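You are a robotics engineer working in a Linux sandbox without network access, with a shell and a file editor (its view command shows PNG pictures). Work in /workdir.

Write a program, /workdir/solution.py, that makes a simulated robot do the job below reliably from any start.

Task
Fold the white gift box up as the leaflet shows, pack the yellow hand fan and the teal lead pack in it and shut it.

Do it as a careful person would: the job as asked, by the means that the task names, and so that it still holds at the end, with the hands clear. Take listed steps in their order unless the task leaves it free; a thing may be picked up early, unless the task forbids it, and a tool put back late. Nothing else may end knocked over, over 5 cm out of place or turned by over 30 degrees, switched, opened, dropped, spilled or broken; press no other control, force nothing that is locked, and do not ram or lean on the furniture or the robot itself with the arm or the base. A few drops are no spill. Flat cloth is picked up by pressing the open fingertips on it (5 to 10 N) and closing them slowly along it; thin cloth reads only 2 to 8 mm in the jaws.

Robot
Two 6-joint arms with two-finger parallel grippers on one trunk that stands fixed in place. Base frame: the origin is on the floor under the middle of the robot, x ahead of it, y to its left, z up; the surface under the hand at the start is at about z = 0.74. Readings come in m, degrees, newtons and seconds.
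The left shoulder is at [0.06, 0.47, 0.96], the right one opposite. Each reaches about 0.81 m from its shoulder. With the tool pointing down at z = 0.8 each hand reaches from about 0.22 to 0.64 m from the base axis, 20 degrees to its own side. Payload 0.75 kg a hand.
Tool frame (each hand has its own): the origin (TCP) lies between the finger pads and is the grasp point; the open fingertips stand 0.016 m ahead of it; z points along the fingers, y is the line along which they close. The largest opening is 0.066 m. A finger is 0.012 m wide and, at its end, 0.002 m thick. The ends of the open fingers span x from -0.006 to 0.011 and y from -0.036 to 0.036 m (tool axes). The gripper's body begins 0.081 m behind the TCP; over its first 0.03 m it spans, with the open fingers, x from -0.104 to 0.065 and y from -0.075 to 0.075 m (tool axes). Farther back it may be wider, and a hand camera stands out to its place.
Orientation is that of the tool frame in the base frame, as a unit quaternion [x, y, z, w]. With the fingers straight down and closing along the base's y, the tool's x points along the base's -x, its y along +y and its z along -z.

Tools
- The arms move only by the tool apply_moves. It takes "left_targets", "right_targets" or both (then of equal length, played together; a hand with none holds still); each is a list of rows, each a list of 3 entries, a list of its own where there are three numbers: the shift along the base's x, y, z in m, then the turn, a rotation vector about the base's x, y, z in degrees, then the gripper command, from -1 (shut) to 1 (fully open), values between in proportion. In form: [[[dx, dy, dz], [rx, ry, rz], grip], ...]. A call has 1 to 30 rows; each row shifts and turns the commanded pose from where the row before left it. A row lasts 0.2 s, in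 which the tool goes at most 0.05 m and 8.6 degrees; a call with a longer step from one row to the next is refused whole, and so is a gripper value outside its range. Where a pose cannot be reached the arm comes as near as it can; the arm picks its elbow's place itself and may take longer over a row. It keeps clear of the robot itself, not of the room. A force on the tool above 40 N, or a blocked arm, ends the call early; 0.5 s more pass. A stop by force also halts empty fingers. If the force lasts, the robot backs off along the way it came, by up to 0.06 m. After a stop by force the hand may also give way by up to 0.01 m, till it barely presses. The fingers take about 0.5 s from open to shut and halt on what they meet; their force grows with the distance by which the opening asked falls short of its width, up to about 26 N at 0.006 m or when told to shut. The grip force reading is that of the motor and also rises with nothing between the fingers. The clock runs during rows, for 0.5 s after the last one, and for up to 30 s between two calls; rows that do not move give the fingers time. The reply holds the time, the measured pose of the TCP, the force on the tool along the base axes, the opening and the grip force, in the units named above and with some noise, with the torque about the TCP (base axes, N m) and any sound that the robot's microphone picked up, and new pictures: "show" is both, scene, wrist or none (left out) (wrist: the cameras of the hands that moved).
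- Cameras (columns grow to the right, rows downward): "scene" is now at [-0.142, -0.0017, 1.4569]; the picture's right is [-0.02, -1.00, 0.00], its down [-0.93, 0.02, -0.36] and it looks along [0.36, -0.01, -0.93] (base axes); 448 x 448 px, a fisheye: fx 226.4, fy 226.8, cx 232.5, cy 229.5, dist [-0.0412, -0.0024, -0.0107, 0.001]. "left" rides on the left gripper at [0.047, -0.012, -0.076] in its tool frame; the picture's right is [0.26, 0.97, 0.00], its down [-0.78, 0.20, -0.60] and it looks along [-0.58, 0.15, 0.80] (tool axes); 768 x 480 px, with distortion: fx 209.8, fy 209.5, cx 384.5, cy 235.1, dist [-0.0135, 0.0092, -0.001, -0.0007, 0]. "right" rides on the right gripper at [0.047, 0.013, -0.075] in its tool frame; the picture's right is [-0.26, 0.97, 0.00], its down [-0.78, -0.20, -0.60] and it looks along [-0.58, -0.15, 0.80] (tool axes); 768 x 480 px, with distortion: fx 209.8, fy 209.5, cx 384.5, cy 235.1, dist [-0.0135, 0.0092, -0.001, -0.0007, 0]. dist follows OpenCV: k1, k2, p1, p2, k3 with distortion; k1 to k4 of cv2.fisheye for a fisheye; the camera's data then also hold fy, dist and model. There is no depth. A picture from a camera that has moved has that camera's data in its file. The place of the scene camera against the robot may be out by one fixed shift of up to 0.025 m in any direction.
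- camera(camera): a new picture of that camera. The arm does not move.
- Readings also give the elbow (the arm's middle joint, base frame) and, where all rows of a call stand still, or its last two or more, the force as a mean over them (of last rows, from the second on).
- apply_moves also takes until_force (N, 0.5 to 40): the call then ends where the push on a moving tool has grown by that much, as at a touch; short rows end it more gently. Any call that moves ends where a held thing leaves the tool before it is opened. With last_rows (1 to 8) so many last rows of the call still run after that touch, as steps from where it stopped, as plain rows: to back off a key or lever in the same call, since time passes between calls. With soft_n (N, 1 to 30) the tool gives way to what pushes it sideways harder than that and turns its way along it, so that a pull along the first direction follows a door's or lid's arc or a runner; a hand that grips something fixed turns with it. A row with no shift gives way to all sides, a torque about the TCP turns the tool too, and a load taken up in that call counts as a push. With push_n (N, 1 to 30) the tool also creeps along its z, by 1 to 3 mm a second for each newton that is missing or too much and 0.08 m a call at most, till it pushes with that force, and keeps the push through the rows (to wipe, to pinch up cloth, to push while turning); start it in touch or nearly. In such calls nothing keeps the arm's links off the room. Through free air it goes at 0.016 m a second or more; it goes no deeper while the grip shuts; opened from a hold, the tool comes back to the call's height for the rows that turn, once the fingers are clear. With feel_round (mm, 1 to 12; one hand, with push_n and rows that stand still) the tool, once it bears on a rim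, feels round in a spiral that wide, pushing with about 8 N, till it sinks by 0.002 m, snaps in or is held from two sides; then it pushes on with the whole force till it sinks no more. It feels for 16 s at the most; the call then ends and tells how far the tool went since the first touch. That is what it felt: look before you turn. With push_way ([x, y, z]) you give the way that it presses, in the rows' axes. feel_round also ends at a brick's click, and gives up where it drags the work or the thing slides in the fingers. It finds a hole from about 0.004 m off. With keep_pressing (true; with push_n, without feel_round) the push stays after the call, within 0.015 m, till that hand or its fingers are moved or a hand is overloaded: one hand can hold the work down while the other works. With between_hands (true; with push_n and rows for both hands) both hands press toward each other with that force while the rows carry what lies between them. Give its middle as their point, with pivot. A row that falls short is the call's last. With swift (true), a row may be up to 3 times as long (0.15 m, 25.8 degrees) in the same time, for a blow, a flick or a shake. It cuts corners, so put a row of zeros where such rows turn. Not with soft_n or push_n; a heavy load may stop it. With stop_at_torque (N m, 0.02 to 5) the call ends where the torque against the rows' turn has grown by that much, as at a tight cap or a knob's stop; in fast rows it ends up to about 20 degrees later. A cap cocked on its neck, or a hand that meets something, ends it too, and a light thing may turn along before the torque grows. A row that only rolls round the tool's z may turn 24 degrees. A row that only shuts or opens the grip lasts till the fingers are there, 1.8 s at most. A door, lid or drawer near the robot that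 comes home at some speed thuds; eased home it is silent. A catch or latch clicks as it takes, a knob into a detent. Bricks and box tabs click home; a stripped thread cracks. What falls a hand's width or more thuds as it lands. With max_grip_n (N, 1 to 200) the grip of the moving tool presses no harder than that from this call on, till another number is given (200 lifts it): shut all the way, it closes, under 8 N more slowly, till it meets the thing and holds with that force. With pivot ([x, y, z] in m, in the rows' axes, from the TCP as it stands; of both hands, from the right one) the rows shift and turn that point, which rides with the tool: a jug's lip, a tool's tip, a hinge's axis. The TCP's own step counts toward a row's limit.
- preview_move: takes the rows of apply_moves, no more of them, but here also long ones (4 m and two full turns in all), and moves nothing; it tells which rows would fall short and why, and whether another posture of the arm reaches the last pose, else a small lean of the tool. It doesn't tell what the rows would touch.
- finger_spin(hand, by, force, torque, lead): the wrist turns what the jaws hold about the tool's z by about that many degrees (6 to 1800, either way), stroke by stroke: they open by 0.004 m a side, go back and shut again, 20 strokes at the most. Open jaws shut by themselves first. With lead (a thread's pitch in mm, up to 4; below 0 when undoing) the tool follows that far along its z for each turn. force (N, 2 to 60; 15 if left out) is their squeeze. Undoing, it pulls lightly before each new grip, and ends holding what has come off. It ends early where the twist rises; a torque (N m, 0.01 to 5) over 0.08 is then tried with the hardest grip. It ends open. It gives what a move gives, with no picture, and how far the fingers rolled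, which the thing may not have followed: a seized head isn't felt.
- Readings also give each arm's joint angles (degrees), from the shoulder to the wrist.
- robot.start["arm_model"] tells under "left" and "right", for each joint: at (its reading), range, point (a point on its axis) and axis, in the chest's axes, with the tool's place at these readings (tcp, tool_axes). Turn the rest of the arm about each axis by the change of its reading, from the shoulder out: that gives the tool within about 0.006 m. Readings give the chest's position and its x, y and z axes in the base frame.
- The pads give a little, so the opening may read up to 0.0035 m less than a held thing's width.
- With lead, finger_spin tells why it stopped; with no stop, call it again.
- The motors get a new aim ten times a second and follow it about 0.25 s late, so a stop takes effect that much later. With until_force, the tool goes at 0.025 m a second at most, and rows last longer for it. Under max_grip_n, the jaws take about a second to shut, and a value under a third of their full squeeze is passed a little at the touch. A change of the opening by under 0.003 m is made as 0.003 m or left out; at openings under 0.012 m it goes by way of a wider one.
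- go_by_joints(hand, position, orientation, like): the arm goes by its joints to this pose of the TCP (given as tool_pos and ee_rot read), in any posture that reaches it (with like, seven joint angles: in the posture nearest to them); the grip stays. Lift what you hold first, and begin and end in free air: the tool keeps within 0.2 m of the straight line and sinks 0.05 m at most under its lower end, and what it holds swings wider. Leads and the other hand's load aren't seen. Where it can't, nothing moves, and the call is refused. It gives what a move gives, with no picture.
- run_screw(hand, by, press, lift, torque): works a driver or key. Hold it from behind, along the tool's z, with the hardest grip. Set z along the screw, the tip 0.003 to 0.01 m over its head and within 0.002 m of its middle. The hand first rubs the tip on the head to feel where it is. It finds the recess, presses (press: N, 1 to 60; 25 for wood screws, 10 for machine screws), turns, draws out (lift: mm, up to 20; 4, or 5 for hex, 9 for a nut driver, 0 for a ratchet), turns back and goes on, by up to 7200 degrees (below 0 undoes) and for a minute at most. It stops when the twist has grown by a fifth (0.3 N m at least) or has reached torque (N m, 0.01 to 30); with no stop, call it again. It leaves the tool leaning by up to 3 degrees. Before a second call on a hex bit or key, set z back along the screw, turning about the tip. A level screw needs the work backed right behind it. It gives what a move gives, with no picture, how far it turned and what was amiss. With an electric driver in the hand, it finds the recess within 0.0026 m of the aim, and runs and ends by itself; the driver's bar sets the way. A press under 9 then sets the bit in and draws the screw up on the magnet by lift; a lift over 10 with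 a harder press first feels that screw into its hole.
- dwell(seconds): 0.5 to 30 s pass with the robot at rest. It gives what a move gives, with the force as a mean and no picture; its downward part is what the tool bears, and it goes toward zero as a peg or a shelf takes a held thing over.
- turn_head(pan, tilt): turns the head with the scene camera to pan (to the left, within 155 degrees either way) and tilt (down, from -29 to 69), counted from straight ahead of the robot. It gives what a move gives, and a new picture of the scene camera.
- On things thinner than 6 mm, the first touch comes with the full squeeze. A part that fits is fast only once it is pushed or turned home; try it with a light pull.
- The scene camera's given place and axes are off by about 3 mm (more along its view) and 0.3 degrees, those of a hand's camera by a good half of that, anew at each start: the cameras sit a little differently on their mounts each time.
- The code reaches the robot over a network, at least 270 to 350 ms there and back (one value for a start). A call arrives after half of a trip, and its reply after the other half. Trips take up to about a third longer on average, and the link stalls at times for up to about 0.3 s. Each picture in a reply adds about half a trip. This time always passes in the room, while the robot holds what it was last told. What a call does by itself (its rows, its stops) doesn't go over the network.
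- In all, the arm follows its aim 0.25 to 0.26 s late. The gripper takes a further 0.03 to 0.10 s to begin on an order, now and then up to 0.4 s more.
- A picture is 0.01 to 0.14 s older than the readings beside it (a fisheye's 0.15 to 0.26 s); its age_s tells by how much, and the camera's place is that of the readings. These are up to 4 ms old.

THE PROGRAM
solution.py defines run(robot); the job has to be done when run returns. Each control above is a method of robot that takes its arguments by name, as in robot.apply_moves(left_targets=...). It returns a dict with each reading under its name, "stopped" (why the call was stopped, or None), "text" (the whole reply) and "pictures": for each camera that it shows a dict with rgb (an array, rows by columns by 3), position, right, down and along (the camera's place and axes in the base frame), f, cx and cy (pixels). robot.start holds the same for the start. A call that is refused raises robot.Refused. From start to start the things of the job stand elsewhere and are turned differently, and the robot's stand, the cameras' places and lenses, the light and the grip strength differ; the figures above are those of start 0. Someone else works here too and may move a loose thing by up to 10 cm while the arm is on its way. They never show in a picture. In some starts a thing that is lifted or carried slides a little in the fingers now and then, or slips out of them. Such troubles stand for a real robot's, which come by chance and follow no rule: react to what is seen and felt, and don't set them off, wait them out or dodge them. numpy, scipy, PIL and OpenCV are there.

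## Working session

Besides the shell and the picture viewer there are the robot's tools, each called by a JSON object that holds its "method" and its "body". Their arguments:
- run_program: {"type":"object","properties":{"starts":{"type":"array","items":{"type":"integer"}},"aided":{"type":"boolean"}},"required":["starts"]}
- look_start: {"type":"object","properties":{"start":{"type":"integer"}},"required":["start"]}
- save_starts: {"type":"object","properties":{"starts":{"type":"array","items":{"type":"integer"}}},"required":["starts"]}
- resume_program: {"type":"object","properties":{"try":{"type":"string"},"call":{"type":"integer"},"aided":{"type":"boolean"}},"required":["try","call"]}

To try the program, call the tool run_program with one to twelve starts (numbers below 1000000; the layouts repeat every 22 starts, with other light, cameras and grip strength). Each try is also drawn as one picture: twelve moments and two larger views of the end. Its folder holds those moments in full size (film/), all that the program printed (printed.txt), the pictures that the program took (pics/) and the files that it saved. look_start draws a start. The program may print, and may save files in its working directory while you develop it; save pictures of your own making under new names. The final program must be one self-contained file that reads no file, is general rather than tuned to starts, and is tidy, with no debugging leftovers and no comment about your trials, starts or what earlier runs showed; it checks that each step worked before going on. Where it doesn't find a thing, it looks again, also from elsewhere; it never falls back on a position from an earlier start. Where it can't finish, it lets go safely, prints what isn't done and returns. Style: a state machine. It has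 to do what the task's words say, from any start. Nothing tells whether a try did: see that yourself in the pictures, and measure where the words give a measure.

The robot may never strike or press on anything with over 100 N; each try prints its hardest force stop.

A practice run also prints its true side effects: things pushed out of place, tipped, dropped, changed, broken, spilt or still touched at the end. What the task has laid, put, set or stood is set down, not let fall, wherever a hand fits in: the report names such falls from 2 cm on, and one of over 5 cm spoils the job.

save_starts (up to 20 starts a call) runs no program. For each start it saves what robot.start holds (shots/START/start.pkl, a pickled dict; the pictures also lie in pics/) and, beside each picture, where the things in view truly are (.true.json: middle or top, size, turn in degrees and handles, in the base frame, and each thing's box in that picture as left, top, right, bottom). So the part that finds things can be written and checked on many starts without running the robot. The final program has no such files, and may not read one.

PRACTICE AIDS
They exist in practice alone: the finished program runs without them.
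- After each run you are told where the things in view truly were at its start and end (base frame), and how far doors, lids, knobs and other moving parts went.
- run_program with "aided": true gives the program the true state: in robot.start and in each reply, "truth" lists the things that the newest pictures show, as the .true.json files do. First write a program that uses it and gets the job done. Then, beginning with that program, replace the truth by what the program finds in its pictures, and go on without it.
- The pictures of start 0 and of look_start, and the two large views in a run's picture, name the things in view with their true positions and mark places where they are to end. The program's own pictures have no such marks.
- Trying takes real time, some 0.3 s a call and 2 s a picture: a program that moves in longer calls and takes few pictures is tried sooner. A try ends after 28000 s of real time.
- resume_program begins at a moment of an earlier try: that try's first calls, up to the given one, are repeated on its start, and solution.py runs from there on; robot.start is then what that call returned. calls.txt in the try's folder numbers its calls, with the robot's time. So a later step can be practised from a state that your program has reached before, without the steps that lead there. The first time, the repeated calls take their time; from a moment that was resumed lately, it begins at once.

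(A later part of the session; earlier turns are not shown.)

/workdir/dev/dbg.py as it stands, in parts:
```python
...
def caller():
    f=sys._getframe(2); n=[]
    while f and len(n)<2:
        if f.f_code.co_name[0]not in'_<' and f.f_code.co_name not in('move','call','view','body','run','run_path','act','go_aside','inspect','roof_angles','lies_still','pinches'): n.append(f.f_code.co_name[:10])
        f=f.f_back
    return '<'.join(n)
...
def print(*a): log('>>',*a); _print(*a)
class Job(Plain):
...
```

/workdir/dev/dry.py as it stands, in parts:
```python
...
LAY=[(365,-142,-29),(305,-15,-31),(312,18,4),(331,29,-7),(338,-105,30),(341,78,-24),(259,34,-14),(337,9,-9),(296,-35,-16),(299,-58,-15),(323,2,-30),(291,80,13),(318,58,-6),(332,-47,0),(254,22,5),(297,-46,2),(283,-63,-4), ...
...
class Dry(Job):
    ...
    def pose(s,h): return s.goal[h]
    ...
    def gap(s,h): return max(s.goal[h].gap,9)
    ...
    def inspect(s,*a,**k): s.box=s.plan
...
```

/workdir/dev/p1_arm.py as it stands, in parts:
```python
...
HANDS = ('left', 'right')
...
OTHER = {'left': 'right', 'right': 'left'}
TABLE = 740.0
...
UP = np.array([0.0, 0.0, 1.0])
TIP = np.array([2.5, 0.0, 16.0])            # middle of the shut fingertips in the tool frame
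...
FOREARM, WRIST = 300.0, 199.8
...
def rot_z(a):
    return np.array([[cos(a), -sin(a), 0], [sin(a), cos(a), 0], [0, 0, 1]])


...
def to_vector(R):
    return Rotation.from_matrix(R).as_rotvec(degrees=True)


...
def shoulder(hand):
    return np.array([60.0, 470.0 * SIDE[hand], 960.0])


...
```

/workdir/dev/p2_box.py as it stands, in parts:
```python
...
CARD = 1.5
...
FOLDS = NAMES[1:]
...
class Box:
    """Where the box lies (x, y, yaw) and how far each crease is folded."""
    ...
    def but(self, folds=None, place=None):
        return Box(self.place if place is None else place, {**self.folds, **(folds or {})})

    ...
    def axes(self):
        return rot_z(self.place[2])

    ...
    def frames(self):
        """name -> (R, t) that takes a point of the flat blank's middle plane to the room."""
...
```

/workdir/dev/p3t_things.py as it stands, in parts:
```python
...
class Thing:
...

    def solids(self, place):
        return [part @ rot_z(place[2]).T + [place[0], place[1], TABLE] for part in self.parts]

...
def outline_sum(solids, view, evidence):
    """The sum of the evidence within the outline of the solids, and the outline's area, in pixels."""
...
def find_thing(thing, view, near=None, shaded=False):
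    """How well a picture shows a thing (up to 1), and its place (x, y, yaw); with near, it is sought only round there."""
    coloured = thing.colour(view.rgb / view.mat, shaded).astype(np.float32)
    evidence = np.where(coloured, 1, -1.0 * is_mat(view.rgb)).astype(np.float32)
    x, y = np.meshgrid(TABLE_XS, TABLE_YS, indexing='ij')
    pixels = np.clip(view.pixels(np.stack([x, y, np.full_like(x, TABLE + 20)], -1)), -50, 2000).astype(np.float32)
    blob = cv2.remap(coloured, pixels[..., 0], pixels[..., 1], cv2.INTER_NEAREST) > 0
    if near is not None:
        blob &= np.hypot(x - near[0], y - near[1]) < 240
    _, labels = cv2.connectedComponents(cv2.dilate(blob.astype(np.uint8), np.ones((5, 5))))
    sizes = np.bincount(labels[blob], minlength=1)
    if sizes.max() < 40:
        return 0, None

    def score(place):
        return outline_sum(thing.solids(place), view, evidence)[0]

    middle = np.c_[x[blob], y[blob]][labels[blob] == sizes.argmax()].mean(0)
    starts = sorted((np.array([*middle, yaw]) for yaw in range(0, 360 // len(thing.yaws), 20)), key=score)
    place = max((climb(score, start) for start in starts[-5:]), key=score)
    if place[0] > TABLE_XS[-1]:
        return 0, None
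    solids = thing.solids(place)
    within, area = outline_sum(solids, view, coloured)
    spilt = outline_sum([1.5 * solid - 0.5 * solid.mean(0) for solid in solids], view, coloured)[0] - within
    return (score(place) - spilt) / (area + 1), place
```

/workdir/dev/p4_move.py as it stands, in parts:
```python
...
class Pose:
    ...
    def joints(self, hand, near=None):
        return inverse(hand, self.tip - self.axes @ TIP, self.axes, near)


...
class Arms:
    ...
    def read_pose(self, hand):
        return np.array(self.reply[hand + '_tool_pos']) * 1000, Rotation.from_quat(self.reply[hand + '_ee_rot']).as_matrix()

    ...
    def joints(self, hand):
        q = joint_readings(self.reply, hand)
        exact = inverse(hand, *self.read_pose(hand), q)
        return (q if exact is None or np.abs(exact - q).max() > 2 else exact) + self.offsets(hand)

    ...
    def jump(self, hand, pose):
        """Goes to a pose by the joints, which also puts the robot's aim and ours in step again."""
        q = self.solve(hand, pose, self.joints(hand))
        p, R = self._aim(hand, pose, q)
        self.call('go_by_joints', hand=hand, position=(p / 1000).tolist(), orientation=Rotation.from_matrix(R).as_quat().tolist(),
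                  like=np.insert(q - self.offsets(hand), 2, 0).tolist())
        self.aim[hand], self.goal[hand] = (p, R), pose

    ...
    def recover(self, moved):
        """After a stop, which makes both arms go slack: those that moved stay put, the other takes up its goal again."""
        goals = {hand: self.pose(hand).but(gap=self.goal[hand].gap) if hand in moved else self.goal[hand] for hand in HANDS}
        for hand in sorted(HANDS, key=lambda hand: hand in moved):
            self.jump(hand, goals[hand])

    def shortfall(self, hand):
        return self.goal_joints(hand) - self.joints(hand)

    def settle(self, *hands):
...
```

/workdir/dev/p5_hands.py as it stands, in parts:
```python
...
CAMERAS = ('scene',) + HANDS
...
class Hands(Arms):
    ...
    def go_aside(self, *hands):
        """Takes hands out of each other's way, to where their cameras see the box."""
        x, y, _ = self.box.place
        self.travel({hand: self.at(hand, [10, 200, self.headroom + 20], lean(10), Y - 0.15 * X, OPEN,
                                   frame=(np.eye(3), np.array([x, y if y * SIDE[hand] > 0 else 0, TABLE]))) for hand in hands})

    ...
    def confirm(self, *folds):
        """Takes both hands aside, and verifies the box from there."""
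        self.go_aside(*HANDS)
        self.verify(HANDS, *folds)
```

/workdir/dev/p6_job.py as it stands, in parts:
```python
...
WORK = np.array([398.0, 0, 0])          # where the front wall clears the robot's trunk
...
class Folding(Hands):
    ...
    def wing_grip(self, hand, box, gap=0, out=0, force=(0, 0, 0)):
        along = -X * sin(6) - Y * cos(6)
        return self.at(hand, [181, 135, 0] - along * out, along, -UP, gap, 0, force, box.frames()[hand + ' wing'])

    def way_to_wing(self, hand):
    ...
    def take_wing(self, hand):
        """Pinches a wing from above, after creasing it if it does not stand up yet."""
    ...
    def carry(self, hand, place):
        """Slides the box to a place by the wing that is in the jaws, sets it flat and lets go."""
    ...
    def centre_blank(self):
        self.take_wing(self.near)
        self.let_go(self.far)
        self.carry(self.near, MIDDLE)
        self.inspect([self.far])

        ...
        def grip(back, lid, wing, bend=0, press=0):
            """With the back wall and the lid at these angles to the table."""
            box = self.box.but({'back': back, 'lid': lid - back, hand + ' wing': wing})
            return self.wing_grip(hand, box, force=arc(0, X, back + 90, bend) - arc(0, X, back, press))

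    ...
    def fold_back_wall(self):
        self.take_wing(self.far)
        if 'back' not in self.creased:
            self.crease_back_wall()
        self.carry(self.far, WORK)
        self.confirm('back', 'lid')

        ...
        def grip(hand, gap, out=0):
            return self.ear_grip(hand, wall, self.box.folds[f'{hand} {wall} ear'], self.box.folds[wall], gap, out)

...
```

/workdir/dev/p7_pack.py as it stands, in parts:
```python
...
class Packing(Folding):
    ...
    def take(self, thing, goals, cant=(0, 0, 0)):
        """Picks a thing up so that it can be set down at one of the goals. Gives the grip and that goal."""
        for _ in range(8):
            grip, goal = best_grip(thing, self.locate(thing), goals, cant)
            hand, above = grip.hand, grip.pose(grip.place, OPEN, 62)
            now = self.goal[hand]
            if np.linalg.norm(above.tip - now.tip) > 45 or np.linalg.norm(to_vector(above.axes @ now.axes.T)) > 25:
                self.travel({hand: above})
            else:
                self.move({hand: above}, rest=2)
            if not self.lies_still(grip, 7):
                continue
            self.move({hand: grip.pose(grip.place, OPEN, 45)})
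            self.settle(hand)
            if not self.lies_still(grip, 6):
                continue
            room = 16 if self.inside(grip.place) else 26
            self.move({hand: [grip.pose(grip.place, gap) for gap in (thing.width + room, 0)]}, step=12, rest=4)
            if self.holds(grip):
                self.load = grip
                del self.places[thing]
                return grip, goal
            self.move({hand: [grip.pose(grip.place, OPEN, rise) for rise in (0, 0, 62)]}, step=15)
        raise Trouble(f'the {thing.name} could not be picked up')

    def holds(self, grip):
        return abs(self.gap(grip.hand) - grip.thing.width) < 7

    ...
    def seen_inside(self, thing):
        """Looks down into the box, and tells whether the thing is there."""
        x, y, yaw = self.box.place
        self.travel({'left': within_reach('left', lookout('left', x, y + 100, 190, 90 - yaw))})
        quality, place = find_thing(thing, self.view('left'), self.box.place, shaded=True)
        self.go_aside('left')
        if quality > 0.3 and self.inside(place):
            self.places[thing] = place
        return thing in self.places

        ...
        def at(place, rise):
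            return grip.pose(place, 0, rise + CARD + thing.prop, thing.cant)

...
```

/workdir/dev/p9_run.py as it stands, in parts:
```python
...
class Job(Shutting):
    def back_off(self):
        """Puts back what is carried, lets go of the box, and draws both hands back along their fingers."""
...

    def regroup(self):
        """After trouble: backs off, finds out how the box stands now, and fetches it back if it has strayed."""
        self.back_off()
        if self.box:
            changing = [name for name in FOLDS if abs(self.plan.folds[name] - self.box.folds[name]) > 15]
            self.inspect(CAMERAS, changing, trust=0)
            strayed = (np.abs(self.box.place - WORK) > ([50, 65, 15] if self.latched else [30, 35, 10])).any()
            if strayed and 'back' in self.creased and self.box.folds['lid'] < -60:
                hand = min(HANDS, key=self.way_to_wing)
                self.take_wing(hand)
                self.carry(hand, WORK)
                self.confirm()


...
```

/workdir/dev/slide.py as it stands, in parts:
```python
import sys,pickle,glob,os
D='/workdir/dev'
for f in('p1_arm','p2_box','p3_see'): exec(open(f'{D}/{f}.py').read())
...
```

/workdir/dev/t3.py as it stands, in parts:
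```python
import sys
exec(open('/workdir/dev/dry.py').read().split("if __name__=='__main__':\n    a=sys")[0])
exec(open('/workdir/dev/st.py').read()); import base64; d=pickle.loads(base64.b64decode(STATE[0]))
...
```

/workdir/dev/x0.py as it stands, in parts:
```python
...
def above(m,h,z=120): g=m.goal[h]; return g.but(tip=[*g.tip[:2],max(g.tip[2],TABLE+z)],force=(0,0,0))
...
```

```bash
cd /workdir/dev && cat dry.py | head -80; cat > q2.py <<'E'
exec(open('/workdir/dev/viewer.py').read().split("if __name__")[0])
np.set_printoptions(precision=1,suppress=True,linewidth=200)
j=Job.__new__(Job)
for pl,back,lid in (((345,5,1),75,-85),((288,-6,2),36,-51),((398,0,0),82,-79),((290,0,0),0,0),((398,0,0),80,-85),((440,30,8),80,-85)):
    b=Box(pl).but({'back':back,'lid':lid,'left wing':88,'right wing':88}); j.box=b
    for h in HANDS:
        out=[]
        for o in (0,55):
            p=j.wing_grip(h,b,0,o); w=p.tip-p.axes@(TIP+[0,0,WRIST])-shoulder(h); q=p.joints(h); out.append('%.0f %s'%(np.linalg.norm(w),None if q is None else q[1:3]))
        print(pl,back,lid,h,out)
E
python3 q2.py
```

```text
"""dry.py x,y,yaw|all step,step [eyes] [moves] : kinematic dry run, reports reach and clearance, draws the end pose of moves"""
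import sys,os
exec(open(os.path.dirname(os.path.abspath(__file__))+'/viewer.py').read().split("if __name__")[0])
for f in('p5_hands','p6_job','p7_pack','p8_lid','p9_run'): exec(open(f'{D}/{f}.py').read())
np.set_printoptions(precision=0,suppress=True,linewidth=200)
exec('def caller'+open(D+'/dbg.py').read().split('def caller')[1].split('OUT=')[0])
LAY=[(365,-142,-29),(305,-15,-31),(312,18,4),(331,29,-7),(338,-105,30),(341,78,-24),(259,34,-14),(337,9,-9),(296,-35,-16),(299,-58,-15),(323,2,-30),(291,80,13),(318,58,-6),(332,-47,0),(254,22,5),(297,-46,2),(283,-63,-4),(281,18,-10),(287,-13,-6),(329,-56,24),(282,-70,-24),(286,-5,-23)]
TH=[((522,285,-55),(353,-448,29)),((439,250,139),(326,-320,-145)),((448,446,-15),(440,-285,-155)),((549,343,13),(421,-259,108)),((510,328,47),(312,-442,-11)),((553,484,107),(510,-275,-106)),((428,422,74),(420,-283,80)),((540,305,-92),(391,-346,-88)),((388,401,90),(542,-295,-152)),((451,248,-67),(295,-485,-116)),((339,397,154),(363,-354,-33)),((433,377,113),(486,-211,34)),((437,383,13),(570,-195,61)),((507,245,-12),(480,-331,77)),((250,371,147),(374,-389,-11)),((504,304,-79),(413,-484,146)),((380,341,-58),(405,-329,-14)),((514,338,-45),(490,-234,69)),((450,432,-149),(424,-341,107)),((431,339,126),(320,-406,152)),((406,406,-71),(278,-391,-70)),((312,425,110),(352,-410,-48))]
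class Dry(Job):
    def __init__(s,place):
        s.box=s.plan=Box(place); s.clicks=0; s.ims=[]; s.t=0; s.n=0; s.eyes=''; s.only=None; s.shape=None; s.mute=False; s.places={}; s.latched=set(); s.creased=set(); s.load=None
        s.near,s.far=sorted(HANDS,key=lambda h:np.linalg.norm(s.wing_grip(h,s.box).tip-shoulder(h)))
        s.goal={h:lookout(h,310,SIDE[h]*130+np.clip(place[1],-60,60),110,50,30) for h in HANDS}; s.q={h:s.goal[h].joints(h) for h in HANDS}
        s.reply={'text':'click','stopped':None}
    def pose(s,h): return s.goal[h]
    def settle(s,*a): pass
    def recover(s,*a): pass
    def view(s,c): return s
    def seek(s,t):
        for x,y,spin in((330,380,0),(380,160,0),(460,480,45),(330,300,90))[:int(os.environ.get('S',1))]: s.travel({h:lookout(h,x,y*k,230,spin) for h,k in SIDE.items()})
        return s.true[t]
    def lies_still(s,*a): return True
    def bedded(s,*a): return True
    def seen_inside(s,t):
        try: Job.seen_inside(s,t)
        except AttributeError: s.go_aside('left')
        return True
    def lid_lies_flat(s): return True
    def verify(s,*a): s.box=s.plan
    def holds(s,*a): return True
    def pinches(s,*a): return True
    def roof_angles(s): return 135,120
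    def gap(s,h): return max(s.goal[h].gap,9)
    def call(s,*a,**k): pass
    def look(s,*a,**k): pass
    def inspect(s,*a,**k): s.box=s.plan
    def move(s,paths,step=30,turn=7,rest=0,**k):
        tag=caller(); s.n+=1; s.clicks+=1; W={}; free='travel' in tag or 'let_go' in tag; s.shape=None if free else s.plan if 0 else None
        paths={h:p if isinstance(p,list) else [p] for h,p in paths.items()}
        B=box_solids(s.shape if s.shape and not free else s.box)
        for i in range(max(map(len,paths.values()))):
            legs={h:(s.goal[h],p[min(i,len(p)-1)]) for h,p in paths.items()}
            n=1+int(max(max(np.linalg.norm(b.tip-a.tip)/step,np.linalg.norm(to_vector(b.axes@a.axes.T))/turn) for a,b in legs.values())); s.t+=n*.2
            for j in range(1,n+1):
                for h,(a,b) in legs.items():
                    s.goal[h]=a.toward(b,j/n); q=s.goal[h].joints(h,s.q[h])
                    if q is None: W[h+' UNREACH']=s.goal[h].tip; continue
                    if (q<JOINT_MIN).any() or (q>JOINT_MAX).any() or np.abs(q-s.q[h]).max()>60: W[h+' LIMIT']=q.round()
                    if q[4]<15: W[h+' singular']=min(W.get(h+' singular',99),round(q[4]))
                    if q[2]<30: W[h+' stretched']=round(q[2])
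                    s.q[h]=q
                if (j==n or j%3==0) and not s.mute:
                    S={h:hand_solids(s.goal[h],h) for h in HANDS}
                    hits=[('L'+a,'R'+b,d) for a,b,d in near(S['left'],S['right'],24)]
                    for h in paths:
                        hits+=[(h[0]+a,b,d) for a,b,d in near(S[h],ROOM,22) if not(b=='table' and(a[0]=='f' or d>12))]
                        if free: hits+=[(h[0]+a,b,d) for a,b,d in near(S[h],B,3) if not(a[0]=='f' and b=='floor')]
                    for a,b,d in hits: W[a+'/'+b]=min(W.get(a+'/'+b,99),d)
        s.t+=0.9+rest*.2
        for h in HANDS if not s.mute else():
            for a,b,d in near(hand_solids(s.goal[h],h),B,5):
                if os.environ.get('F') and(a[0]!='f' or a=='fore'): W[h[0]+a+'/'+b]=d
        if W and not s.mute: print(' ',s.n,tag,str(W).replace("'",'').replace('array',''))
        if(s.only is None and not free) or s.n in(s.only or()): s.ims+=[draw(s.shape if s.shape and not free else s.box,s.goal,s.box.axes@EYES[e],text='%d %s'%(s.n,tag),size=(260,240),scale=.6) for e in s.eyes if not s.mute]
        if free: s.shape=None
        return True
if __name__=='__main__':
    a=sys.argv[1]
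    for place in LAY if a=='all' else [LAY[int(i)] for i in a.split(',')]:
        m=Dry(place); m.true=dict(zip((HAND_FAN,LEAD_PACK),np.array(TH[LAY.index(place)],float))); m.eyes=sys.argv[3] if len(sys.argv)>3 else ''; print(LAY.index(place),place)
        if len(sys.argv)>4: m.only=list(map(int,sys.argv[4:]))
        names=still_to_do('clear the table'); loud=sys.argv[2].split(',')
        for k,name in enumerate(names):
            m.mute=not any(w in name for w in loud); STATES[name][0](m)
            if not any(w in n for w in loud for n in names[k+1:]): break
    print('time',round(m.t))
    if m.ims: sheet(m.ims,5 if len(m.eyes)==1 else 6 if len(m.eyes)==3 else 4)Traceback (most recent call last):
  File "/workdir/dev/q2.py", line 3, in <module>
    j=Job.__new__(Job)
      ^^^
NameError: name 'Job' is not defined
```

```bash
cd /workdir/dev && sed -i '1a for f in("p5_hands","p6_job","p7_pack","p8_lid","p9_run"): exec(open(f"/workdir/dev/{f}.py").read())' q2.py && python3 q2.py
```

```text
(345, 5, 1) 75 -85 left ['590 [58.4 37.6]', '610 None']
(345, 5, 1) 75 -85 right ['603 [66.1 22.4]', '623 None']
(288, -6, 2) 36 -51 left ['590 [62.4 37.3]', '610 None']
(288, -6, 2) 36 -51 right ['600 [67.6 26.9]', '621 None']
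(398, 0, 0) 82 -79 left ['593 [57.4 35.2]', '605 [61.6 16.3]']
(398, 0, 0) 82 -79 right ['593 [57.4 35.2]', '605 [61.6 16.3]']
(290, 0, 0) 0 0 left ['561 [54.7 55.8]', '568 [51.2 51.7]']
(290, 0, 0) 0 0 right ['561 [54.7 55.8]', '568 [51.2 51.7]']
(398, 0, 0) 80 -85 left ['619 None', '637 None']
(398, 0, 0) 80 -85 right ['619 None', '637 None']
(440, 30, 8) 80 -85 left ['612 None', '629 None']
(440, 30, 8) 80 -85 right ['696 None', '713 None']
```

```bash
cd /workdir && cp -r dev dev_bak_081 && python3 - <<'E'
import re
def sub(f,a,b,n=1):
    p='/workdir/dev/'+f; s=open(p).read(); assert s.count(a)>=1,(f,a); 
    if n==1: assert s.count(a)==1,(f,a,s.count(a))
    open(p,'w').write(s.replace(a,b))
sub('p3t_things.py','''    def solids(self, place):
        return [part @ rot_z(place[2]).T + [place[0], place[1], TABLE] for part in self.parts]''',
'''    def solids(self, place, boxed=False):
        return [part @ rot_z(place[2]).T + [place[0], place[1], TABLE + boxed * (CARD + self.prop)] for part in self.parts]''')
sub('p3t_things.py','shaded','boxed',0)
sub('p3t_things.py','return outline_sum(thing.solids(place), view, evidence)[0]','return outline_sum(thing.solids(place, boxed), view, evidence)[0]')
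sub('p3t_things.py','    solids = thing.solids(place)\n','    solids = thing.solids(place, boxed)\n')
sub('p7_pack.py','shaded=True','boxed=True')
sub('p7_pack.py','''            now = self.goal[hand]
''','''            now = self.goal[hand]
            if np.linalg.norm(self.goal[OTHER[hand]].tip - above.tip) < 120:
                self.go_aside(OTHER[hand])
''')
sub('p7_pack.py','abs(self.gap(grip.hand) - grip.thing.width) < 7','abs(self.gap(grip.hand) / grip.thing.width - 1) < 0.19')
sub('p6_job.py','''        return self.at(hand, [181, 135, 0] - along * out, along, -UP, gap, 0, force, box.frames()[hand + ' wing'])
''','''        pose = self.at(hand, [181, 135, 0] - along * out, along, -UP, gap, 0, force, box.frames()[hand + ' wing'])
        return within_reach(hand, pose, about=pose.axes[:, 1])
''')
sub('p4_move.py','''            self.jump(hand, goals[hand])
''','''            try:
                self.jump(hand, goals[hand])
            except Trouble:
                self.aim[hand], self.goal[hand] = self.read_pose(hand), self.pose(hand).but(gap=self.goal[hand].gap)
''')
sub('p9_run.py','''    def regroup(self):
        """After trouble: backs off, finds out how the box stands now, and fetches it back if it has strayed."""
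        self.back_off()
        if self.box:
            changing = [name for name in FOLDS if abs(self.plan.folds[name] - self.box.folds[name]) > 15]
            self.inspect(CAMERAS, changing, trust=0)
            strayed = (np.abs(self.box.place - WORK) > ([50, 65, 15] if self.latched else [30, 35, 10])).any()
            if strayed and 'back' in self.creased and self.box.folds['lid'] < -60:
                hand = min(HANDS, key=self.way_to_wing)
                self.take_wing(hand)
                self.carry(hand, WORK)
                self.confirm()
''','''    def take_stock(self):
        """Backs off, and finds out how the box stands now."""
        self.back_off()
        if self.box:
            changing = [name for name in FOLDS if abs(self.plan.folds[name] - self.box.folds[name]) > 15]
            self.inspect(CAMERAS, changing, trust=0)

    def has_strayed(self):
        return (np.abs(self.box.place - WORK) > ([50, 65, 15] if self.latched else [30, 35, 10])).any()

    def regroup(self):
        """After trouble: takes stock, and tries once to fetch the box back if it has strayed while its lid is open."""
        self.take_stock()
        if 'back' in self.creased and self.box.folds['lid'] < -60 and self.has_strayed():
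            hand = min(HANDS, key=self.way_to_wing)
            try:
                self.take_wing(hand)
                self.carry(hand, WORK)
                self.confirm()
            except Trouble:
                self.take_stock()
''')
E
cd dev && python3 q2.py && cat > q3.py <<'E'
exec(open('/workdir/dev/dry.py').read().split("if __name__=='__main__':\n    a=")[0].replace("os.path.dirname(os.path.abspath(__file__))","'/workdir/dev'"))
import collections
W=within_reach; cnt=collections.defaultdict(float)
def within_reach(hand,pose,*a,**k):
    r=W(hand,pose,*a,**k)
    if sys._getframe(1).f_code.co_name=='wing_grip' and 'way_to' not in sys._getframe(2).f_code.co_name:
        ang=np.linalg.norm(to_vector(r.axes@pose.axes.T))
        if ang>0.1: key=(cur,caller(),pose.gap); cnt[key]=max(cnt[key],round(ang))
    return r
for cur,place in enumerate(LAY):
    m=Dry(place); m.mute=True; m.centre_blank(); m.fold_back_wall()
for k,v in cnt.items(): print(k,v)
E
python3 q3.py | head -60
```

```text
(345, 5, 1) 75 -85 left ['590 [58.4 37.6]', '594 [54.4 34.3]']
(345, 5, 1) 75 -85 right ['592 [58.9 35.9]', '593 [53.6 35.3]']
(288, -6, 2) 36 -51 left ['590 [62.4 37.3]', '592 [57.1 36.2]']
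(288, -6, 2) 36 -51 right ['592 [62.6 36.1]', '593 [57.4 35.2]']
(398, 0, 0) 82 -79 left ['593 [57.4 35.2]', '594 [52.4 34.2]']
(398, 0, 0) 82 -79 right ['593 [57.4 35.2]', '594 [52.4 34.2]']
(290, 0, 0) 0 0 left ['561 [54.7 55.8]', '568 [51.2 51.7]']
(290, 0, 0) 0 0 right ['561 [54.7 55.8]', '568 [51.2 51.7]']
(398, 0, 0) 80 -85 left ['593 [58.3 34.8]', '593 [53.1 34.7]']
(398, 0, 0) 80 -85 right ['593 [58.3 34.8]', '593 [53.1 34.7]']
(440, 30, 8) 80 -85 left ['592 [58.  35.5]', '593 [52.9 35. ]']
(440, 30, 8) 80 -85 right ['591 [58.9 36.4]', '602 [60.1 24.3]']
(0, 'wing_grip<carry', 40) 2
(1, 'wing_grip<carry', 40) 2
(2, 'wing_grip<carry', 40) 2
(3, 'wing_grip<carry', 40) 2
(4, 'wing_grip<carry', 40) 2
(5, 'wing_grip<carry', 40) 2
(6, 'wing_grip<carry', 40) 2
(7, 'wing_grip<carry', 40) 2
(8, 'wing_grip<carry', 40) 2
(9, 'wing_grip<carry', 40) 2
(10, 'wing_grip<carry', 40) 2
(11, 'wing_grip<carry', 40) 2
(12, 'wing_grip<carry', 40) 2
(13, 'wing_grip<carry', 40) 2
(14, 'wing_grip<carry', 40) 2
(15, 'wing_grip<carry', 40) 2
(16, 'wing_grip<carry', 40) 2
(17, 'wing_grip<carry', 40) 2
(18, 'wing_grip<carry', 40) 2
(19, 'wing_grip<carry', 40) 2
(20, 'wing_grip<carry', 40) 2
(21, 'wing_grip<carry', 40) 2
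```

```bash
cd /workdir && ./mk $(cd dev; ls p[1-9]*_*.py) && ls dev/p[1-9]*_*.py && wc solution.py && awk '{ if (length($0)>120) c++ } END {print c, "lines over 120"}' solution.py && awk '{print length($0)}' solution.py | sort -n | tail -5; python3 -m pyflakes solution.py 2>&1 | head; dev/dall 0,5,11 "pack,wings,swing,tuck,press"
```

```text
dev/p1_arm.py
dev/p2_box.py
dev/p3_see.py
dev/p3t_things.py
dev/p4_move.py
dev/p5_hands.py
dev/p6_job.py
dev/p7_pack.py
dev/p8_lid.py
dev/p9_run.py
 1762 11123 87916 solution.py
56 lines over 120
137
137
138
139
150
python3.13: No module named pyflakes
0 (365, -142, -29)
  237 travel<press_lid {lf-1/flap: 0.0}
5 (341, 78, -24)
  247 travel<press_lid {lf-1/flap: 0.0}
11 (291, 80, 13)
  247 travel<press_lid {lf-1/flap: 0.0}
```

{"method": "run_program", "body": {"starts": [80,81,82,83,84,85,86,87,88,89,90,91]}}

```text
start 80: the program ran to its end; ended at 745 s after 321 calls; force stops 0; side effects: none; picture: runs/082_start80/film.png
truly, at the start (base frame, m): white gift box middle [0.254, 0.021, 0.741], turned -85.0 degrees; yellow hand fan middle [0.25, 0.371, 0.774], turned 147.0 degrees; white gift box inside top [0.258, 0.022, 0.742], turned -85.0 degrees; teal lead pack middle [0.374, -0.389, 0.751], turned -11.0 degrees; white gift box left back ear middle [0.331, 0.168, 0.741], turned to 0.0 degrees (shut 90.0, open 0.0); white gift box back wall middle [0.345, 0.029, 0.741], turned to -0.0 degrees (shut 90.0, open 0.0); white gift box left lid wing middle [0.422, 0.175, 0.741], turned to 0.0 degrees (shut 90.0, open 0.0); white gift box left outer wall middle [0.24, 0.177, 0.741], turned to -0.0 degrees (shut 90.0, open 0.0); white gift box right outer wall middle [0.268, -0.134, 0.741], turned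 to -0.0 degrees (shut 90.0, open 0.0); white gift box right wall top middle [0.271, -0.174, 0.741], turned to 0.0 degrees (shut 90.0, open 0.0); white gift box left wall top middle [0.237, 0.217, 0.741], turned to 0.0 degrees (shut 90.0, open 0.0); white gift box lid middle [0.434, 0.037, 0.741], turned to -0.0 degrees (shut 90.0, open 0.0); white gift box right back ear middle [0.355, -0.11, 0.741], turned to 0.0 degrees (shut 90.0, open 0.0); white gift box right front ear middle [0.177, -0.125, 0.741], turned to -0.0 degrees (shut 90.0, open 0.0); white gift box right inner wall middle [0.275, -0.213, 0.741], turned to 0.0 degrees (shut 90.0, open 0.0); white gift box left inner wall middle [0.234, 0.256, 0.741], turned to 0.0 degrees (shut 90.0, open 0.0)
truly, at the end (base frame, m): white gift box left wall top middle [0.388, 0.124, 0.816], turned to 87.0 degrees (shut 90.0, open 0.0); white gift box right wall top middle [0.384, -0.109, 0.816], turned to 93.2 degrees (shut 90.0, open 0.0); white gift box left lid wing middle [0.389, 0.114, 0.786], turned to 96.4 degrees (shut 90.0, open 0.0); white gift box left outer wall middle [0.388, 0.126, 0.779], turned to 89.7 degrees (shut 90.0, open 0.0); white gift box left inner wall middle [0.388, 0.121, 0.779], turned to 92.5 degrees (shut 90.0, open 0.0); white gift box right lid wing middle [0.385, -0.103, 0.786], turned to 89.2 degrees (shut 90.0, open 0.0); white gift box right outer wall middle [0.384, -0.111, 0.779], turned to 89.7 degrees (shut 90.0, open 0.0); white gift box right inner wall middle [0.384, -0.106, 0.779], turned to 86.3 degrees (shut 90.0, open 0.0); white gift box lid middle [0.386, 0.007, 0.814], turned to 91.4 degrees (shut 90.0, open 0.0); white gift box back wall middle [0.439, 0.007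, 0.779], turned to 90.9 degrees (shut 90.0, open 0.0); white gift box front wall middle [0.332, 0.008, 0.778], turned to 89.4 degrees (shut 90.0, open 0.0); white gift box tuck flap middle [0.334, 0.008, 0.777], turned to 88.3 degrees (shut 90.0, open 0.0); gift box leaflet middle [0.712, -0.028, 0.873], turned -93.0 degrees
truly, parts that move: white gift box left back ear turns from 90 (shut) to 0 (open) degrees: 0 at the start, -74.1 to 151 on the way, 89.5 at the end; white gift box back wall turns from 90 (shut) to 0 (open) degrees: -0 at the start, -0 to 165.1 on the way, 90.9 at the end; white gift box left lid wing turns from 90 (shut) to 0 (open) degrees: 0 at the start, 0 to 172 on the way, 96.4 at the end; white gift box left outer wall turns from 90 (shut) to 0 (open) degrees: -0 at the start, -0.1 to 90.3 on the way, 89.7 at the end; white gift box right outer wall turns from 90 (shut) to 0 (open) degrees: -0 at the start, -0.5 to 90.1 on the way, 89.7 at the end; white gift box right wall top turns from 90 (shut) to 0 (open) degrees: 0 at the start, -1.3 to 93.9 on the way, 93.2 at the end; white gift box left wall top turns from 90 (shut) to 0 (open) degrees: 0 at the start, -3.5 to 89.4 on the way, 87 at the end; white gift box lid turns from 90 (shut) to 0 (open) degrees: -0 at the start, -140 to 91.4 on the way, 91.4 at the end
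Done: the box is folded, packed and shut.

start 81: the program ran to its end; ended at 781 s after 338 calls; force stops 0; side effects: none; picture: runs/082_start81/film.png
truly, at the start (base frame, m): white gift box middle [0.297, -0.046, 0.741], turned -88.0 degrees; yellow hand fan middle [0.504, 0.304, 0.774], turned -79.0 degrees; white gift box inside top [0.301, -0.046, 0.742], turned -88.0 degrees; teal lead pack middle [0.413, -0.484, 0.751], turned 146.0 degrees; white gift box right back ear middle [0.391, -0.183, 0.741], turned to 0.0 degrees (shut 90.0, open 0.0); white gift box right outer wall middle [0.302, -0.202, 0.741], turned to -0.0 degrees (shut 90.0, open 0.0); white gift box right wall top middle [0.304, -0.242, 0.741], turned to 0.0 degrees (shut 90.0, open 0.0); white gift box right inner wall middle [0.305, -0.281, 0.741], turned to 0.0 degrees (shut 90.0, open 0.0); white gift box right lid wing middle [0.483, -0.178, 0.741], turned to 0.0 degrees (shut 90.0, open 0.0); white gift box left back ear middle [0.382, 0.096, 0.741], turned to 0.0 degrees (shut 90.0, open 0.0); white gift box left outer wall middle [0.292, 0.11, 0.741], turned to -0.0 degrees (shut 90.0, open 0.0); white gift box right front ear middle [0.213, -0.189, 0.741], turned to -0.0 degrees (shut 90.0, open 0.0); white gift box left wall top middle [0.291, 0.15, 0.741], turned to 0.0 degrees (shut 90.0, open 0.0); white gift box back wall middle [0.388, -0.043, 0.741], turned to -0.0 degrees (shut 90.0, open 0.0); white gift box left inner wall middle [0.29, 0.189, 0.741], turned to 0.0 degrees (shut 90.0, open 0.0); white gift box lid middle [0.478, -0.04, 0.741], turned to -0.0 degrees (shut 90.0, open 0.0)
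truly, at the end (base frame, m): white gift box middle [0.376, -0.005, 0.741], turned -91.0 degrees; white gift box right wall top middle [0.374, -0.121, 0.816], turned to 90.1 degrees (shut 90.0, open 0.0); white gift box left wall top middle [0.378, 0.111, 0.816], turned to 87.8 degrees (shut 90.0, open 0.0); white gift box right lid wing middle [0.376, -0.112, 0.786], turned to 95.9 degrees (shut 90.0, open 0.0); white gift box right outer wall middle [0.374, -0.124, 0.779], turned to 89.7 degrees (shut 90.0, open 0.0); white gift box left lid wing middle [0.379, 0.105, 0.786], turned to 89.4 degrees (shut 90.0, open 0.0); white gift box right inner wall middle [0.374, -0.118, 0.779], turned to 89.4 degrees (shut 90.0, open 0.0); white gift box left outer wall middle [0.378, 0.114, 0.779], turned to 89.7 degrees (shut 90.0, open 0.0); white gift box left inner wall middle [0.378, 0.108, 0.779], turned to 91.6 degrees (shut 90.0, open 0.0); white gift box lid middle [0.376, -0.005, 0.814], turned to 91.5 degrees (shut 90.0, open 0.0); white gift box back wall middle [0.429, -0.006, 0.779], turned to 90.8 degrees (shut 90.0, open 0.0); white gift box front wall middle [0.322, -0.004, 0.778], turned to 89.4 degrees (shut 90.0, open 0.0); white gift box tuck flap middle [0.324, -0.004, 0.777], turned to 88.2 degrees (shut 90.0, open 0.0); gift box leaflet middle [0.767, -0.139, 0.873], turned -91.0 degrees
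truly, parts that move: white gift box right back ear turns from 90 (shut) to 0 (open) degrees: 0 at the start, -76.6 to 153.9 on the way, 89.5 at the end; white gift box right outer wall turns from 90 (shut) to 0 (open) degrees: -0 at the start, -0.1 to 90.4 on the way, 89.7 at the end; white gift box right wall top turns from 90 (shut) to 0 (open) degrees: 0 at the start, 0 to 92.9 on the way, 90.1 at the end; white gift box right inner wall turns from 90 (shut) to 0 (open) degrees: 0 at the start, 0 to 107.3 on the way, 89.4 at the end; white gift box right lid wing turns from 90 (shut) to 0 (open) degrees: 0 at the start, 0 to 172 on the way, 95.9 at the end; white gift box left back ear turns from 90 (shut) to 0 (open) degrees: 0 at the start, -76.6 to 153.5 on the way, 89.5 at the end; white gift box left outer wall turns from 90 (shut) to 0 (open) degrees: -0 at the start, -0.1 to 90.3 on the way, 89.7 at the end; white gift box right front ear turns from 90 (shut) to 0 (open) degrees: -0 at the start, -75 to 165.5 on the way, 89.5 at the end
Done: the box is folded, packed and shut.

start 82: the program ran to its end; ended at 816 s after 364 calls; force stops 1, the hardest at 40 N; side effects: none; picture: runs/082_start82/film.png
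truly, at the start (base frame, m): white gift box middle [0.283, -0.063, 0.741], turned -94.0 degrees; yellow hand fan middle [0.38, 0.341, 0.774], turned -58.0 degrees; white gift box inside top [0.287, -0.063, 0.742], turned -94.0 degrees; teal lead pack middle [0.405, -0.329, 0.751], turned -14.0 degrees; white gift box left back ear middle [0.382, 0.07, 0.741], turned to 0.0 degrees (shut 90.0, open 0.0); white gift box right back ear middle [0.362, -0.208, 0.741], turned to 0.0 degrees (shut 90.0, open 0.0); white gift box left outer wall middle [0.294, 0.093, 0.741], turned to -0.0 degrees (shut 90.0, open 0.0); white gift box left wall top middle [0.296, 0.132, 0.741], turned to 0.0 degrees (shut 90.0, open 0.0); white gift box left inner wall middle [0.299, 0.172, 0.741], turned to 0.0 degrees (shut 90.0, open 0.0); white gift box right lid wing middle [0.454, -0.213, 0.741], turned to 0.0 degrees (shut 90.0, open 0.0); white gift box right outer wall middle [0.272, -0.219, 0.741], turned to -0.0 degrees (shut 90.0, open 0.0); white gift box right wall top middle [0.269, -0.258, 0.741], turned to 0.0 degrees (shut 90.0, open 0.0); white gift box left lid wing middle [0.473, 0.063, 0.741], turned to 0.0 degrees (shut 90.0, open 0.0); white gift box right inner wall middle [0.267, -0.297, 0.741], turned to 0.0 degrees (shut 90.0, open 0.0); white gift box left front ear middle [0.203, 0.083, 0.741], turned to -0.0 degrees (shut 90.0, open 0.0); white gift box back wall middle [0.374, -0.069, 0.741], turned to -0.0 degrees (shut 90.0, open 0.0)
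truly, at the end (base frame, m): white gift box middle [0.393, -0.007, 0.741], turned -92.0 degrees; white gift box right wall top middle [0.388, -0.123, 0.816], turned to 93.3 degrees (shut 90.0, open 0.0); white gift box left wall top middle [0.397, 0.109, 0.816], turned to 87.9 degrees (shut 90.0, open 0.0); white gift box right lid wing middle [0.39, -0.115, 0.786], turned to 94.1 degrees (shut 90.0, open 0.0); white gift box right outer wall middle [0.388, -0.126, 0.779], turned to 89.7 degrees (shut 90.0, open 0.0); white gift box right inner wall middle [0.388, -0.121, 0.779], turned to 86.4 degrees (shut 90.0, open 0.0); white gift box left lid wing middle [0.398, 0.102, 0.786], turned to 92.2 degrees (shut 90.0, open 0.0); white gift box left outer wall middle [0.397, 0.111, 0.779], turned to 89.7 degrees (shut 90.0, open 0.0); white gift box left inner wall middle [0.397, 0.106, 0.779], turned to 91.5 degrees (shut 90.0, open 0.0); white gift box lid middle [0.393, -0.007, 0.814], turned to 91.4 degrees (shut 90.0, open 0.0); white gift box back wall middle [0.445, -0.009, 0.779], turned to 90.8 degrees (shut 90.0, open 0.0); white gift box front wall middle [0.339, -0.005, 0.778], turned to 89.4 degrees (shut 90.0, open 0.0); white gift box tuck flap middle [0.341, -0.005, 0.777], turned to 88.2 degrees (shut 90.0, open 0.0); gift box leaflet middle [0.724, -0.033, 0.873], turned -90.0 degrees; manual carton middle [0.7, -0.5, 0.795], turned -88.0 degrees
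truly, parts that move: white gift box left back ear turns from 90 (shut) to 0 (open) degrees: 0 at the start, -69.3 to 153.9 on the way, 89.5 at the end; white gift box right back ear turns from 90 (shut) to 0 (open) degrees: 0 at the start, -69.3 to 152.4 on the way, 89.5 at the end; white gift box left outer wall turns from 90 (shut) to 0 (open) degrees: -0 at the start, -0.6 to 90.3 on the way, 89.7 at the end; white gift box left wall top turns from 90 (shut) to 0 (open) degrees: 0 at the start, -2.1 to 94.7 on the way, 87.9 at the end; white gift box left inner wall turns from 90 (shut) to 0 (open) degrees: 0 at the start, 0 to 108.9 on the way, 91.5 at the end; white gift box right lid wing turns from 90 (shut) to 0 (open) degrees: 0 at the start, 0 to 172 on the way, 94.1 at the end; white gift box right outer wall turns from 90 (shut) to 0 (open) degrees: -0 at the start, -0 to 90.4 on the way, 89.7 at the end; white gift box right wall top turns from 90 (shut) to 0 (open) degrees: 0 at the start, -0.2 to 94 on the way, 93.3 at the end
Done: the box is folded, packed and shut.

start 83: the program ran to its end; ended at 770 s after 349 calls; force stops 0; side effects: none; picture: runs/082_start83/film.png
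truly, at the start (base frame, m): white gift box middle [0.281, 0.018, 0.741], turned -100.0 degrees; yellow hand fan middle [0.514, 0.338, 0.774], turned -45.0 degrees; white gift box inside top [0.285, 0.018, 0.742], turned -100.0 degrees; teal lead pack middle [0.49, -0.234, 0.751], turned 69.0 degrees; white gift box right back ear middle [0.345, -0.135, 0.741], turned to 0.0 degrees (shut 90.0, open 0.0); white gift box right outer wall middle [0.254, -0.135, 0.741], turned to -0.0 degrees (shut 90.0, open 0.0); white gift box right wall top middle [0.248, -0.175, 0.741], turned to 0.0 degrees (shut 90.0, open 0.0); white gift box right lid wing middle [0.436, -0.149, 0.741], turned to 0.0 degrees (shut 90.0, open 0.0); white gift box right inner wall middle [0.241, -0.213, 0.741], turned to 0.0 degrees (shut 90.0, open 0.0); white gift box left inner wall middle [0.321, 0.25, 0.741], turned to 0.0 degrees (shut 90.0, open 0.0); white gift box left wall top middle [0.314, 0.211, 0.741], turned to 0.0 degrees (shut 90.0, open 0.0); white gift box back wall middle [0.371, 0.003, 0.741], turned to -0.0 degrees (shut 90.0, open 0.0); white gift box left outer wall middle [0.307, 0.172, 0.741], turned to -0.0 degrees (shut 90.0, open 0.0); white gift box left back ear middle [0.393, 0.141, 0.741], turned to 0.0 degrees (shut 90.0, open 0.0); white gift box right front ear middle [0.169, -0.104, 0.741], turned to -0.0 degrees (shut 90.0, open 0.0); white gift box lid middle [0.459, -0.012, 0.741], turned to -0.0 degrees (shut 90.0, open 0.0)
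truly, at the end (base frame, m): white gift box middle [0.392, -0.009, 0.741], turned -91.0 degrees; white gift box right wall top middle [0.39, -0.125, 0.816], turned to 96.6 degrees (shut 90.0, open 0.0); white gift box left wall top middle [0.395, 0.107, 0.816], turned to 87.9 degrees (shut 90.0, open 0.0); white gift box right lid wing middle [0.391, -0.116, 0.786], turned to 96.9 degrees (shut 90.0, open 0.0); white gift box right outer wall middle [0.39, -0.128, 0.779], turned to 89.7 degrees (shut 90.0, open 0.0); white gift box left lid wing middle [0.396, 0.101, 0.786], turned to 89.3 degrees (shut 90.0, open 0.0); white gift box right inner wall middle [0.39, -0.123, 0.779], turned to 83.4 degrees (shut 90.0, open 0.0); white gift box left outer wall middle [0.395, 0.109, 0.779], turned to 89.7 degrees (shut 90.0, open 0.0); white gift box left inner wall middle [0.395, 0.104, 0.779], turned to 91.5 degrees (shut 90.0, open 0.0); white gift box lid middle [0.393, -0.009, 0.814], turned to 91.5 degrees (shut 90.0, open 0.0); white gift box back wall middle [0.445, -0.01, 0.779], turned to 90.8 degrees (shut 90.0, open 0.0); white gift box front wall middle [0.339, -0.008, 0.778], turned to 89.4 degrees (shut 90.0, open 0.0); white gift box tuck flap middle [0.341, -0.008, 0.777], turned to 88.2 degrees (shut 90.0, open 0.0); gift box leaflet middle [0.715, 0.006, 0.873], turned -92.0 degrees; manual carton middle [0.7, -0.5, 0.795], turned -88.0 degrees
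truly, parts that move: white gift box right back ear turns from 90 (shut) to 0 (open) degrees: 0 at the start, -74.3 to 154.9 on the way, 89.5 at the end; white gift box right outer wall turns from 90 (shut) to 0 (open) degrees: -0 at the start, -0 to 90.3 on the way, 89.7 at the end; white gift box right wall top turns from 90 (shut) to 0 (open) degrees: 0 at the start, -1.8 to 96.8 on the way, 96.6 at the end; white gift box right lid wing turns from 90 (shut) to 0 (open) degrees: 0 at the start, 0 to 172 on the way, 96.9 at the end; white gift box right inner wall turns from 90 (shut) to 0 (open) degrees: 0 at the start, 0 to 107.2 on the way, 83.4 at the end; white gift box left inner wall turns from 90 (shut) to 0 (open) degrees: 0 at the start, 0 to 106.7 on the way, 91.5 at the end; white gift box left wall top turns from 90 (shut) to 0 (open) degrees: 0 at the start, -3.7 to 94 on the way, 87.9 at the end; white gift box back wall turns from 90 (shut) to 0 (open) degrees: -0 at the start, -0 to 165.5 on the way, 90.8 at the end
Done: the box is folded, packed and shut.

start 84: the program ran to its end; ended at 811 s after 347 calls; force stops 0; side effects: none; picture: runs/082_start84/film.png
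truly, at the start (base frame, m): white gift box middle [0.287, -0.013, 0.741], turned -96.0 degrees; yellow hand fan middle [0.45, 0.432, 0.774], turned -149.0 degrees; white gift box inside top [0.291, -0.013, 0.742], turned -96.0 degrees; teal lead pack middle [0.424, -0.341, 0.751], turned 107.0 degrees; white gift box left back ear middle [0.392, 0.116, 0.741], turned to 0.0 degrees (shut 90.0, open 0.0); white gift box left wall top middle [0.31, 0.182, 0.741], turned to 0.0 degrees (shut 90.0, open 0.0); white gift box left inner wall middle [0.314, 0.221, 0.741], turned to 0.0 degrees (shut 90.0, open 0.0); white gift box left outer wall middle [0.305, 0.142, 0.741], turned to -0.0 degrees (shut 90.0, open 0.0); white gift box right back ear middle [0.36, -0.162, 0.741], turned to 0.0 degrees (shut 90.0, open 0.0); white gift box left lid wing middle [0.483, 0.104, 0.741], turned to 0.0 degrees (shut 90.0, open 0.0); white gift box right outer wall middle [0.27, -0.168, 0.741], turned to -0.0 degrees (shut 90.0, open 0.0); white gift box right wall top middle [0.265, -0.207, 0.741], turned to 0.0 degrees (shut 90.0, open 0.0); white gift box back wall middle [0.378, -0.023, 0.741], turned to -0.0 degrees (shut 90.0, open 0.0); white gift box right lid wing middle [0.452, -0.171, 0.741], turned to 0.0 degrees (shut 90.0, open 0.0); white gift box left front ear middle [0.215, 0.136, 0.741], turned to -0.0 degrees (shut 90.0, open 0.0); white gift box right inner wall middle [0.261, -0.246, 0.741], turned to 0.0 degrees (shut 90.0, open 0.0)
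truly, at the end (base frame, m): white gift box middle [0.375, 0.005, 0.741], turned -90.0 degrees; white gift box left wall top middle [0.375, 0.122, 0.816], turned to 88.6 degrees (shut 90.0, open 0.0); white gift box right wall top middle [0.375, -0.111, 0.816], turned to 94.0 degrees (shut 90.0, open 0.0); white gift box left outer wall middle [0.375, 0.124, 0.779], turned to 89.7 degrees (shut 90.0, open 0.0); white gift box left inner wall middle [0.375, 0.119, 0.779], turned to 90.8 degrees (shut 90.0, open 0.0); white gift box right lid wing middle [0.376, -0.104, 0.786], turned to 92.0 degrees (shut 90.0, open 0.0); white gift box right outer wall middle [0.375, -0.113, 0.779], turned to 89.7 degrees (shut 90.0, open 0.0); white gift box right inner wall middle [0.375, -0.108, 0.779], turned to 85.9 degrees (shut 90.0, open 0.0); white gift box lid middle [0.375, 0.005, 0.814], turned to 91.2 degrees (shut 90.0, open 0.0); white gift box back wall middle [0.428, 0.005, 0.779], turned to 91.0 degrees (shut 90.0, open 0.0); white gift box front wall middle [0.321, 0.005, 0.778], turned to 89.3 degrees (shut 90.0, open 0.0); gift box leaflet middle [0.724, 0.039, 0.873], turned -90.0 degrees; manual carton middle [0.7, -0.45, 0.795], turned -88.0 degrees
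truly, parts that move: white gift box left back ear turns from 90 (shut) to 0 (open) degrees: 0 at the start, -76.7 to 151.6 on the way, 89.5 at the end; white gift box left wall top turns from 90 (shut) to 0 (open) degrees: 0 at the start, -3.5 to 96.6 on the way, 88.6 at the end; white gift box left inner wall turns from 90 (shut) to 0 (open) degrees: 0 at the start, 0 to 91.8 on the way, 90.8 at the end; white gift box left outer wall turns from 90 (shut) to 0 (open) degrees: -0 at the start, -0.3 to 90.2 on the way, 89.7 at the end; white gift box right back ear turns from 90 (shut) to 0 (open) degrees: 0 at the start, -76.8 to 151.6 on the way, 89.5 at the end; white gift box left lid wing turns from 90 (shut) to 0 (open) degrees: 0 at the start, 0 to 172 on the way, 93.9 at the end; white gift box right outer wall turns from 90 (shut) to 0 (open) degrees: -0 at the start, -0.1 to 89.9 on the way, 89.7 at the end; white gift box right wall top turns from 90 (shut) to 0 (open) degrees: 0 at the start, -3.7 to 100.3 on the way, 94 at the end
Done: the box is folded, packed and shut.

start 85: the program ran to its end; ended at 745 s after 338 calls; force stops 0; side effects: none; picture: runs/082_start85/film.png
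truly, at the start (base frame, m): white gift box middle [0.329, -0.056, 0.741], turned -66.0 degrees; yellow hand fan middle [0.431, 0.339, 0.774], turned 126.0 degrees; white gift box inside top [0.333, -0.054, 0.742], turned -66.0 degrees; teal lead pack middle [0.32, -0.406, 0.751], turned 152.0 degrees; white gift box left outer wall middle [0.265, 0.086, 0.741], turned to -0.0 degrees (shut 90.0, open 0.0); white gift box right front ear middle [0.306, -0.22, 0.741], turned to -0.0 degrees (shut 90.0, open 0.0); white gift box left wall top middle [0.248, 0.122, 0.741], turned to 0.0 degrees (shut 90.0, open 0.0); white gift box right wall top middle [0.41, -0.234, 0.741], turned to 0.0 degrees (shut 90.0, open 0.0); white gift box right outer wall middle [0.394, -0.198, 0.741], turned to -0.0 degrees (shut 90.0, open 0.0); white gift box left back ear middle [0.353, 0.108, 0.741], turned to 0.0 degrees (shut 90.0, open 0.0); white gift box right inner wall middle [0.427, -0.27, 0.741], turned to 0.0 degrees (shut 90.0, open 0.0); white gift box left front ear middle [0.19, 0.034, 0.741], turned to -0.0 degrees (shut 90.0, open 0.0); white gift box left inner wall middle [0.232, 0.158, 0.741], turned to 0.0 degrees (shut 90.0, open 0.0); white gift box back wall middle [0.412, -0.018, 0.741], turned to -0.0 degrees (shut 90.0, open 0.0); white gift box front wall middle [0.247, -0.094, 0.741], turned to -0.0 degrees (shut 90.0, open 0.0); white gift box right back ear middle [0.468, -0.146, 0.741], turned to 0.0 degrees (shut 90.0, open 0.0)
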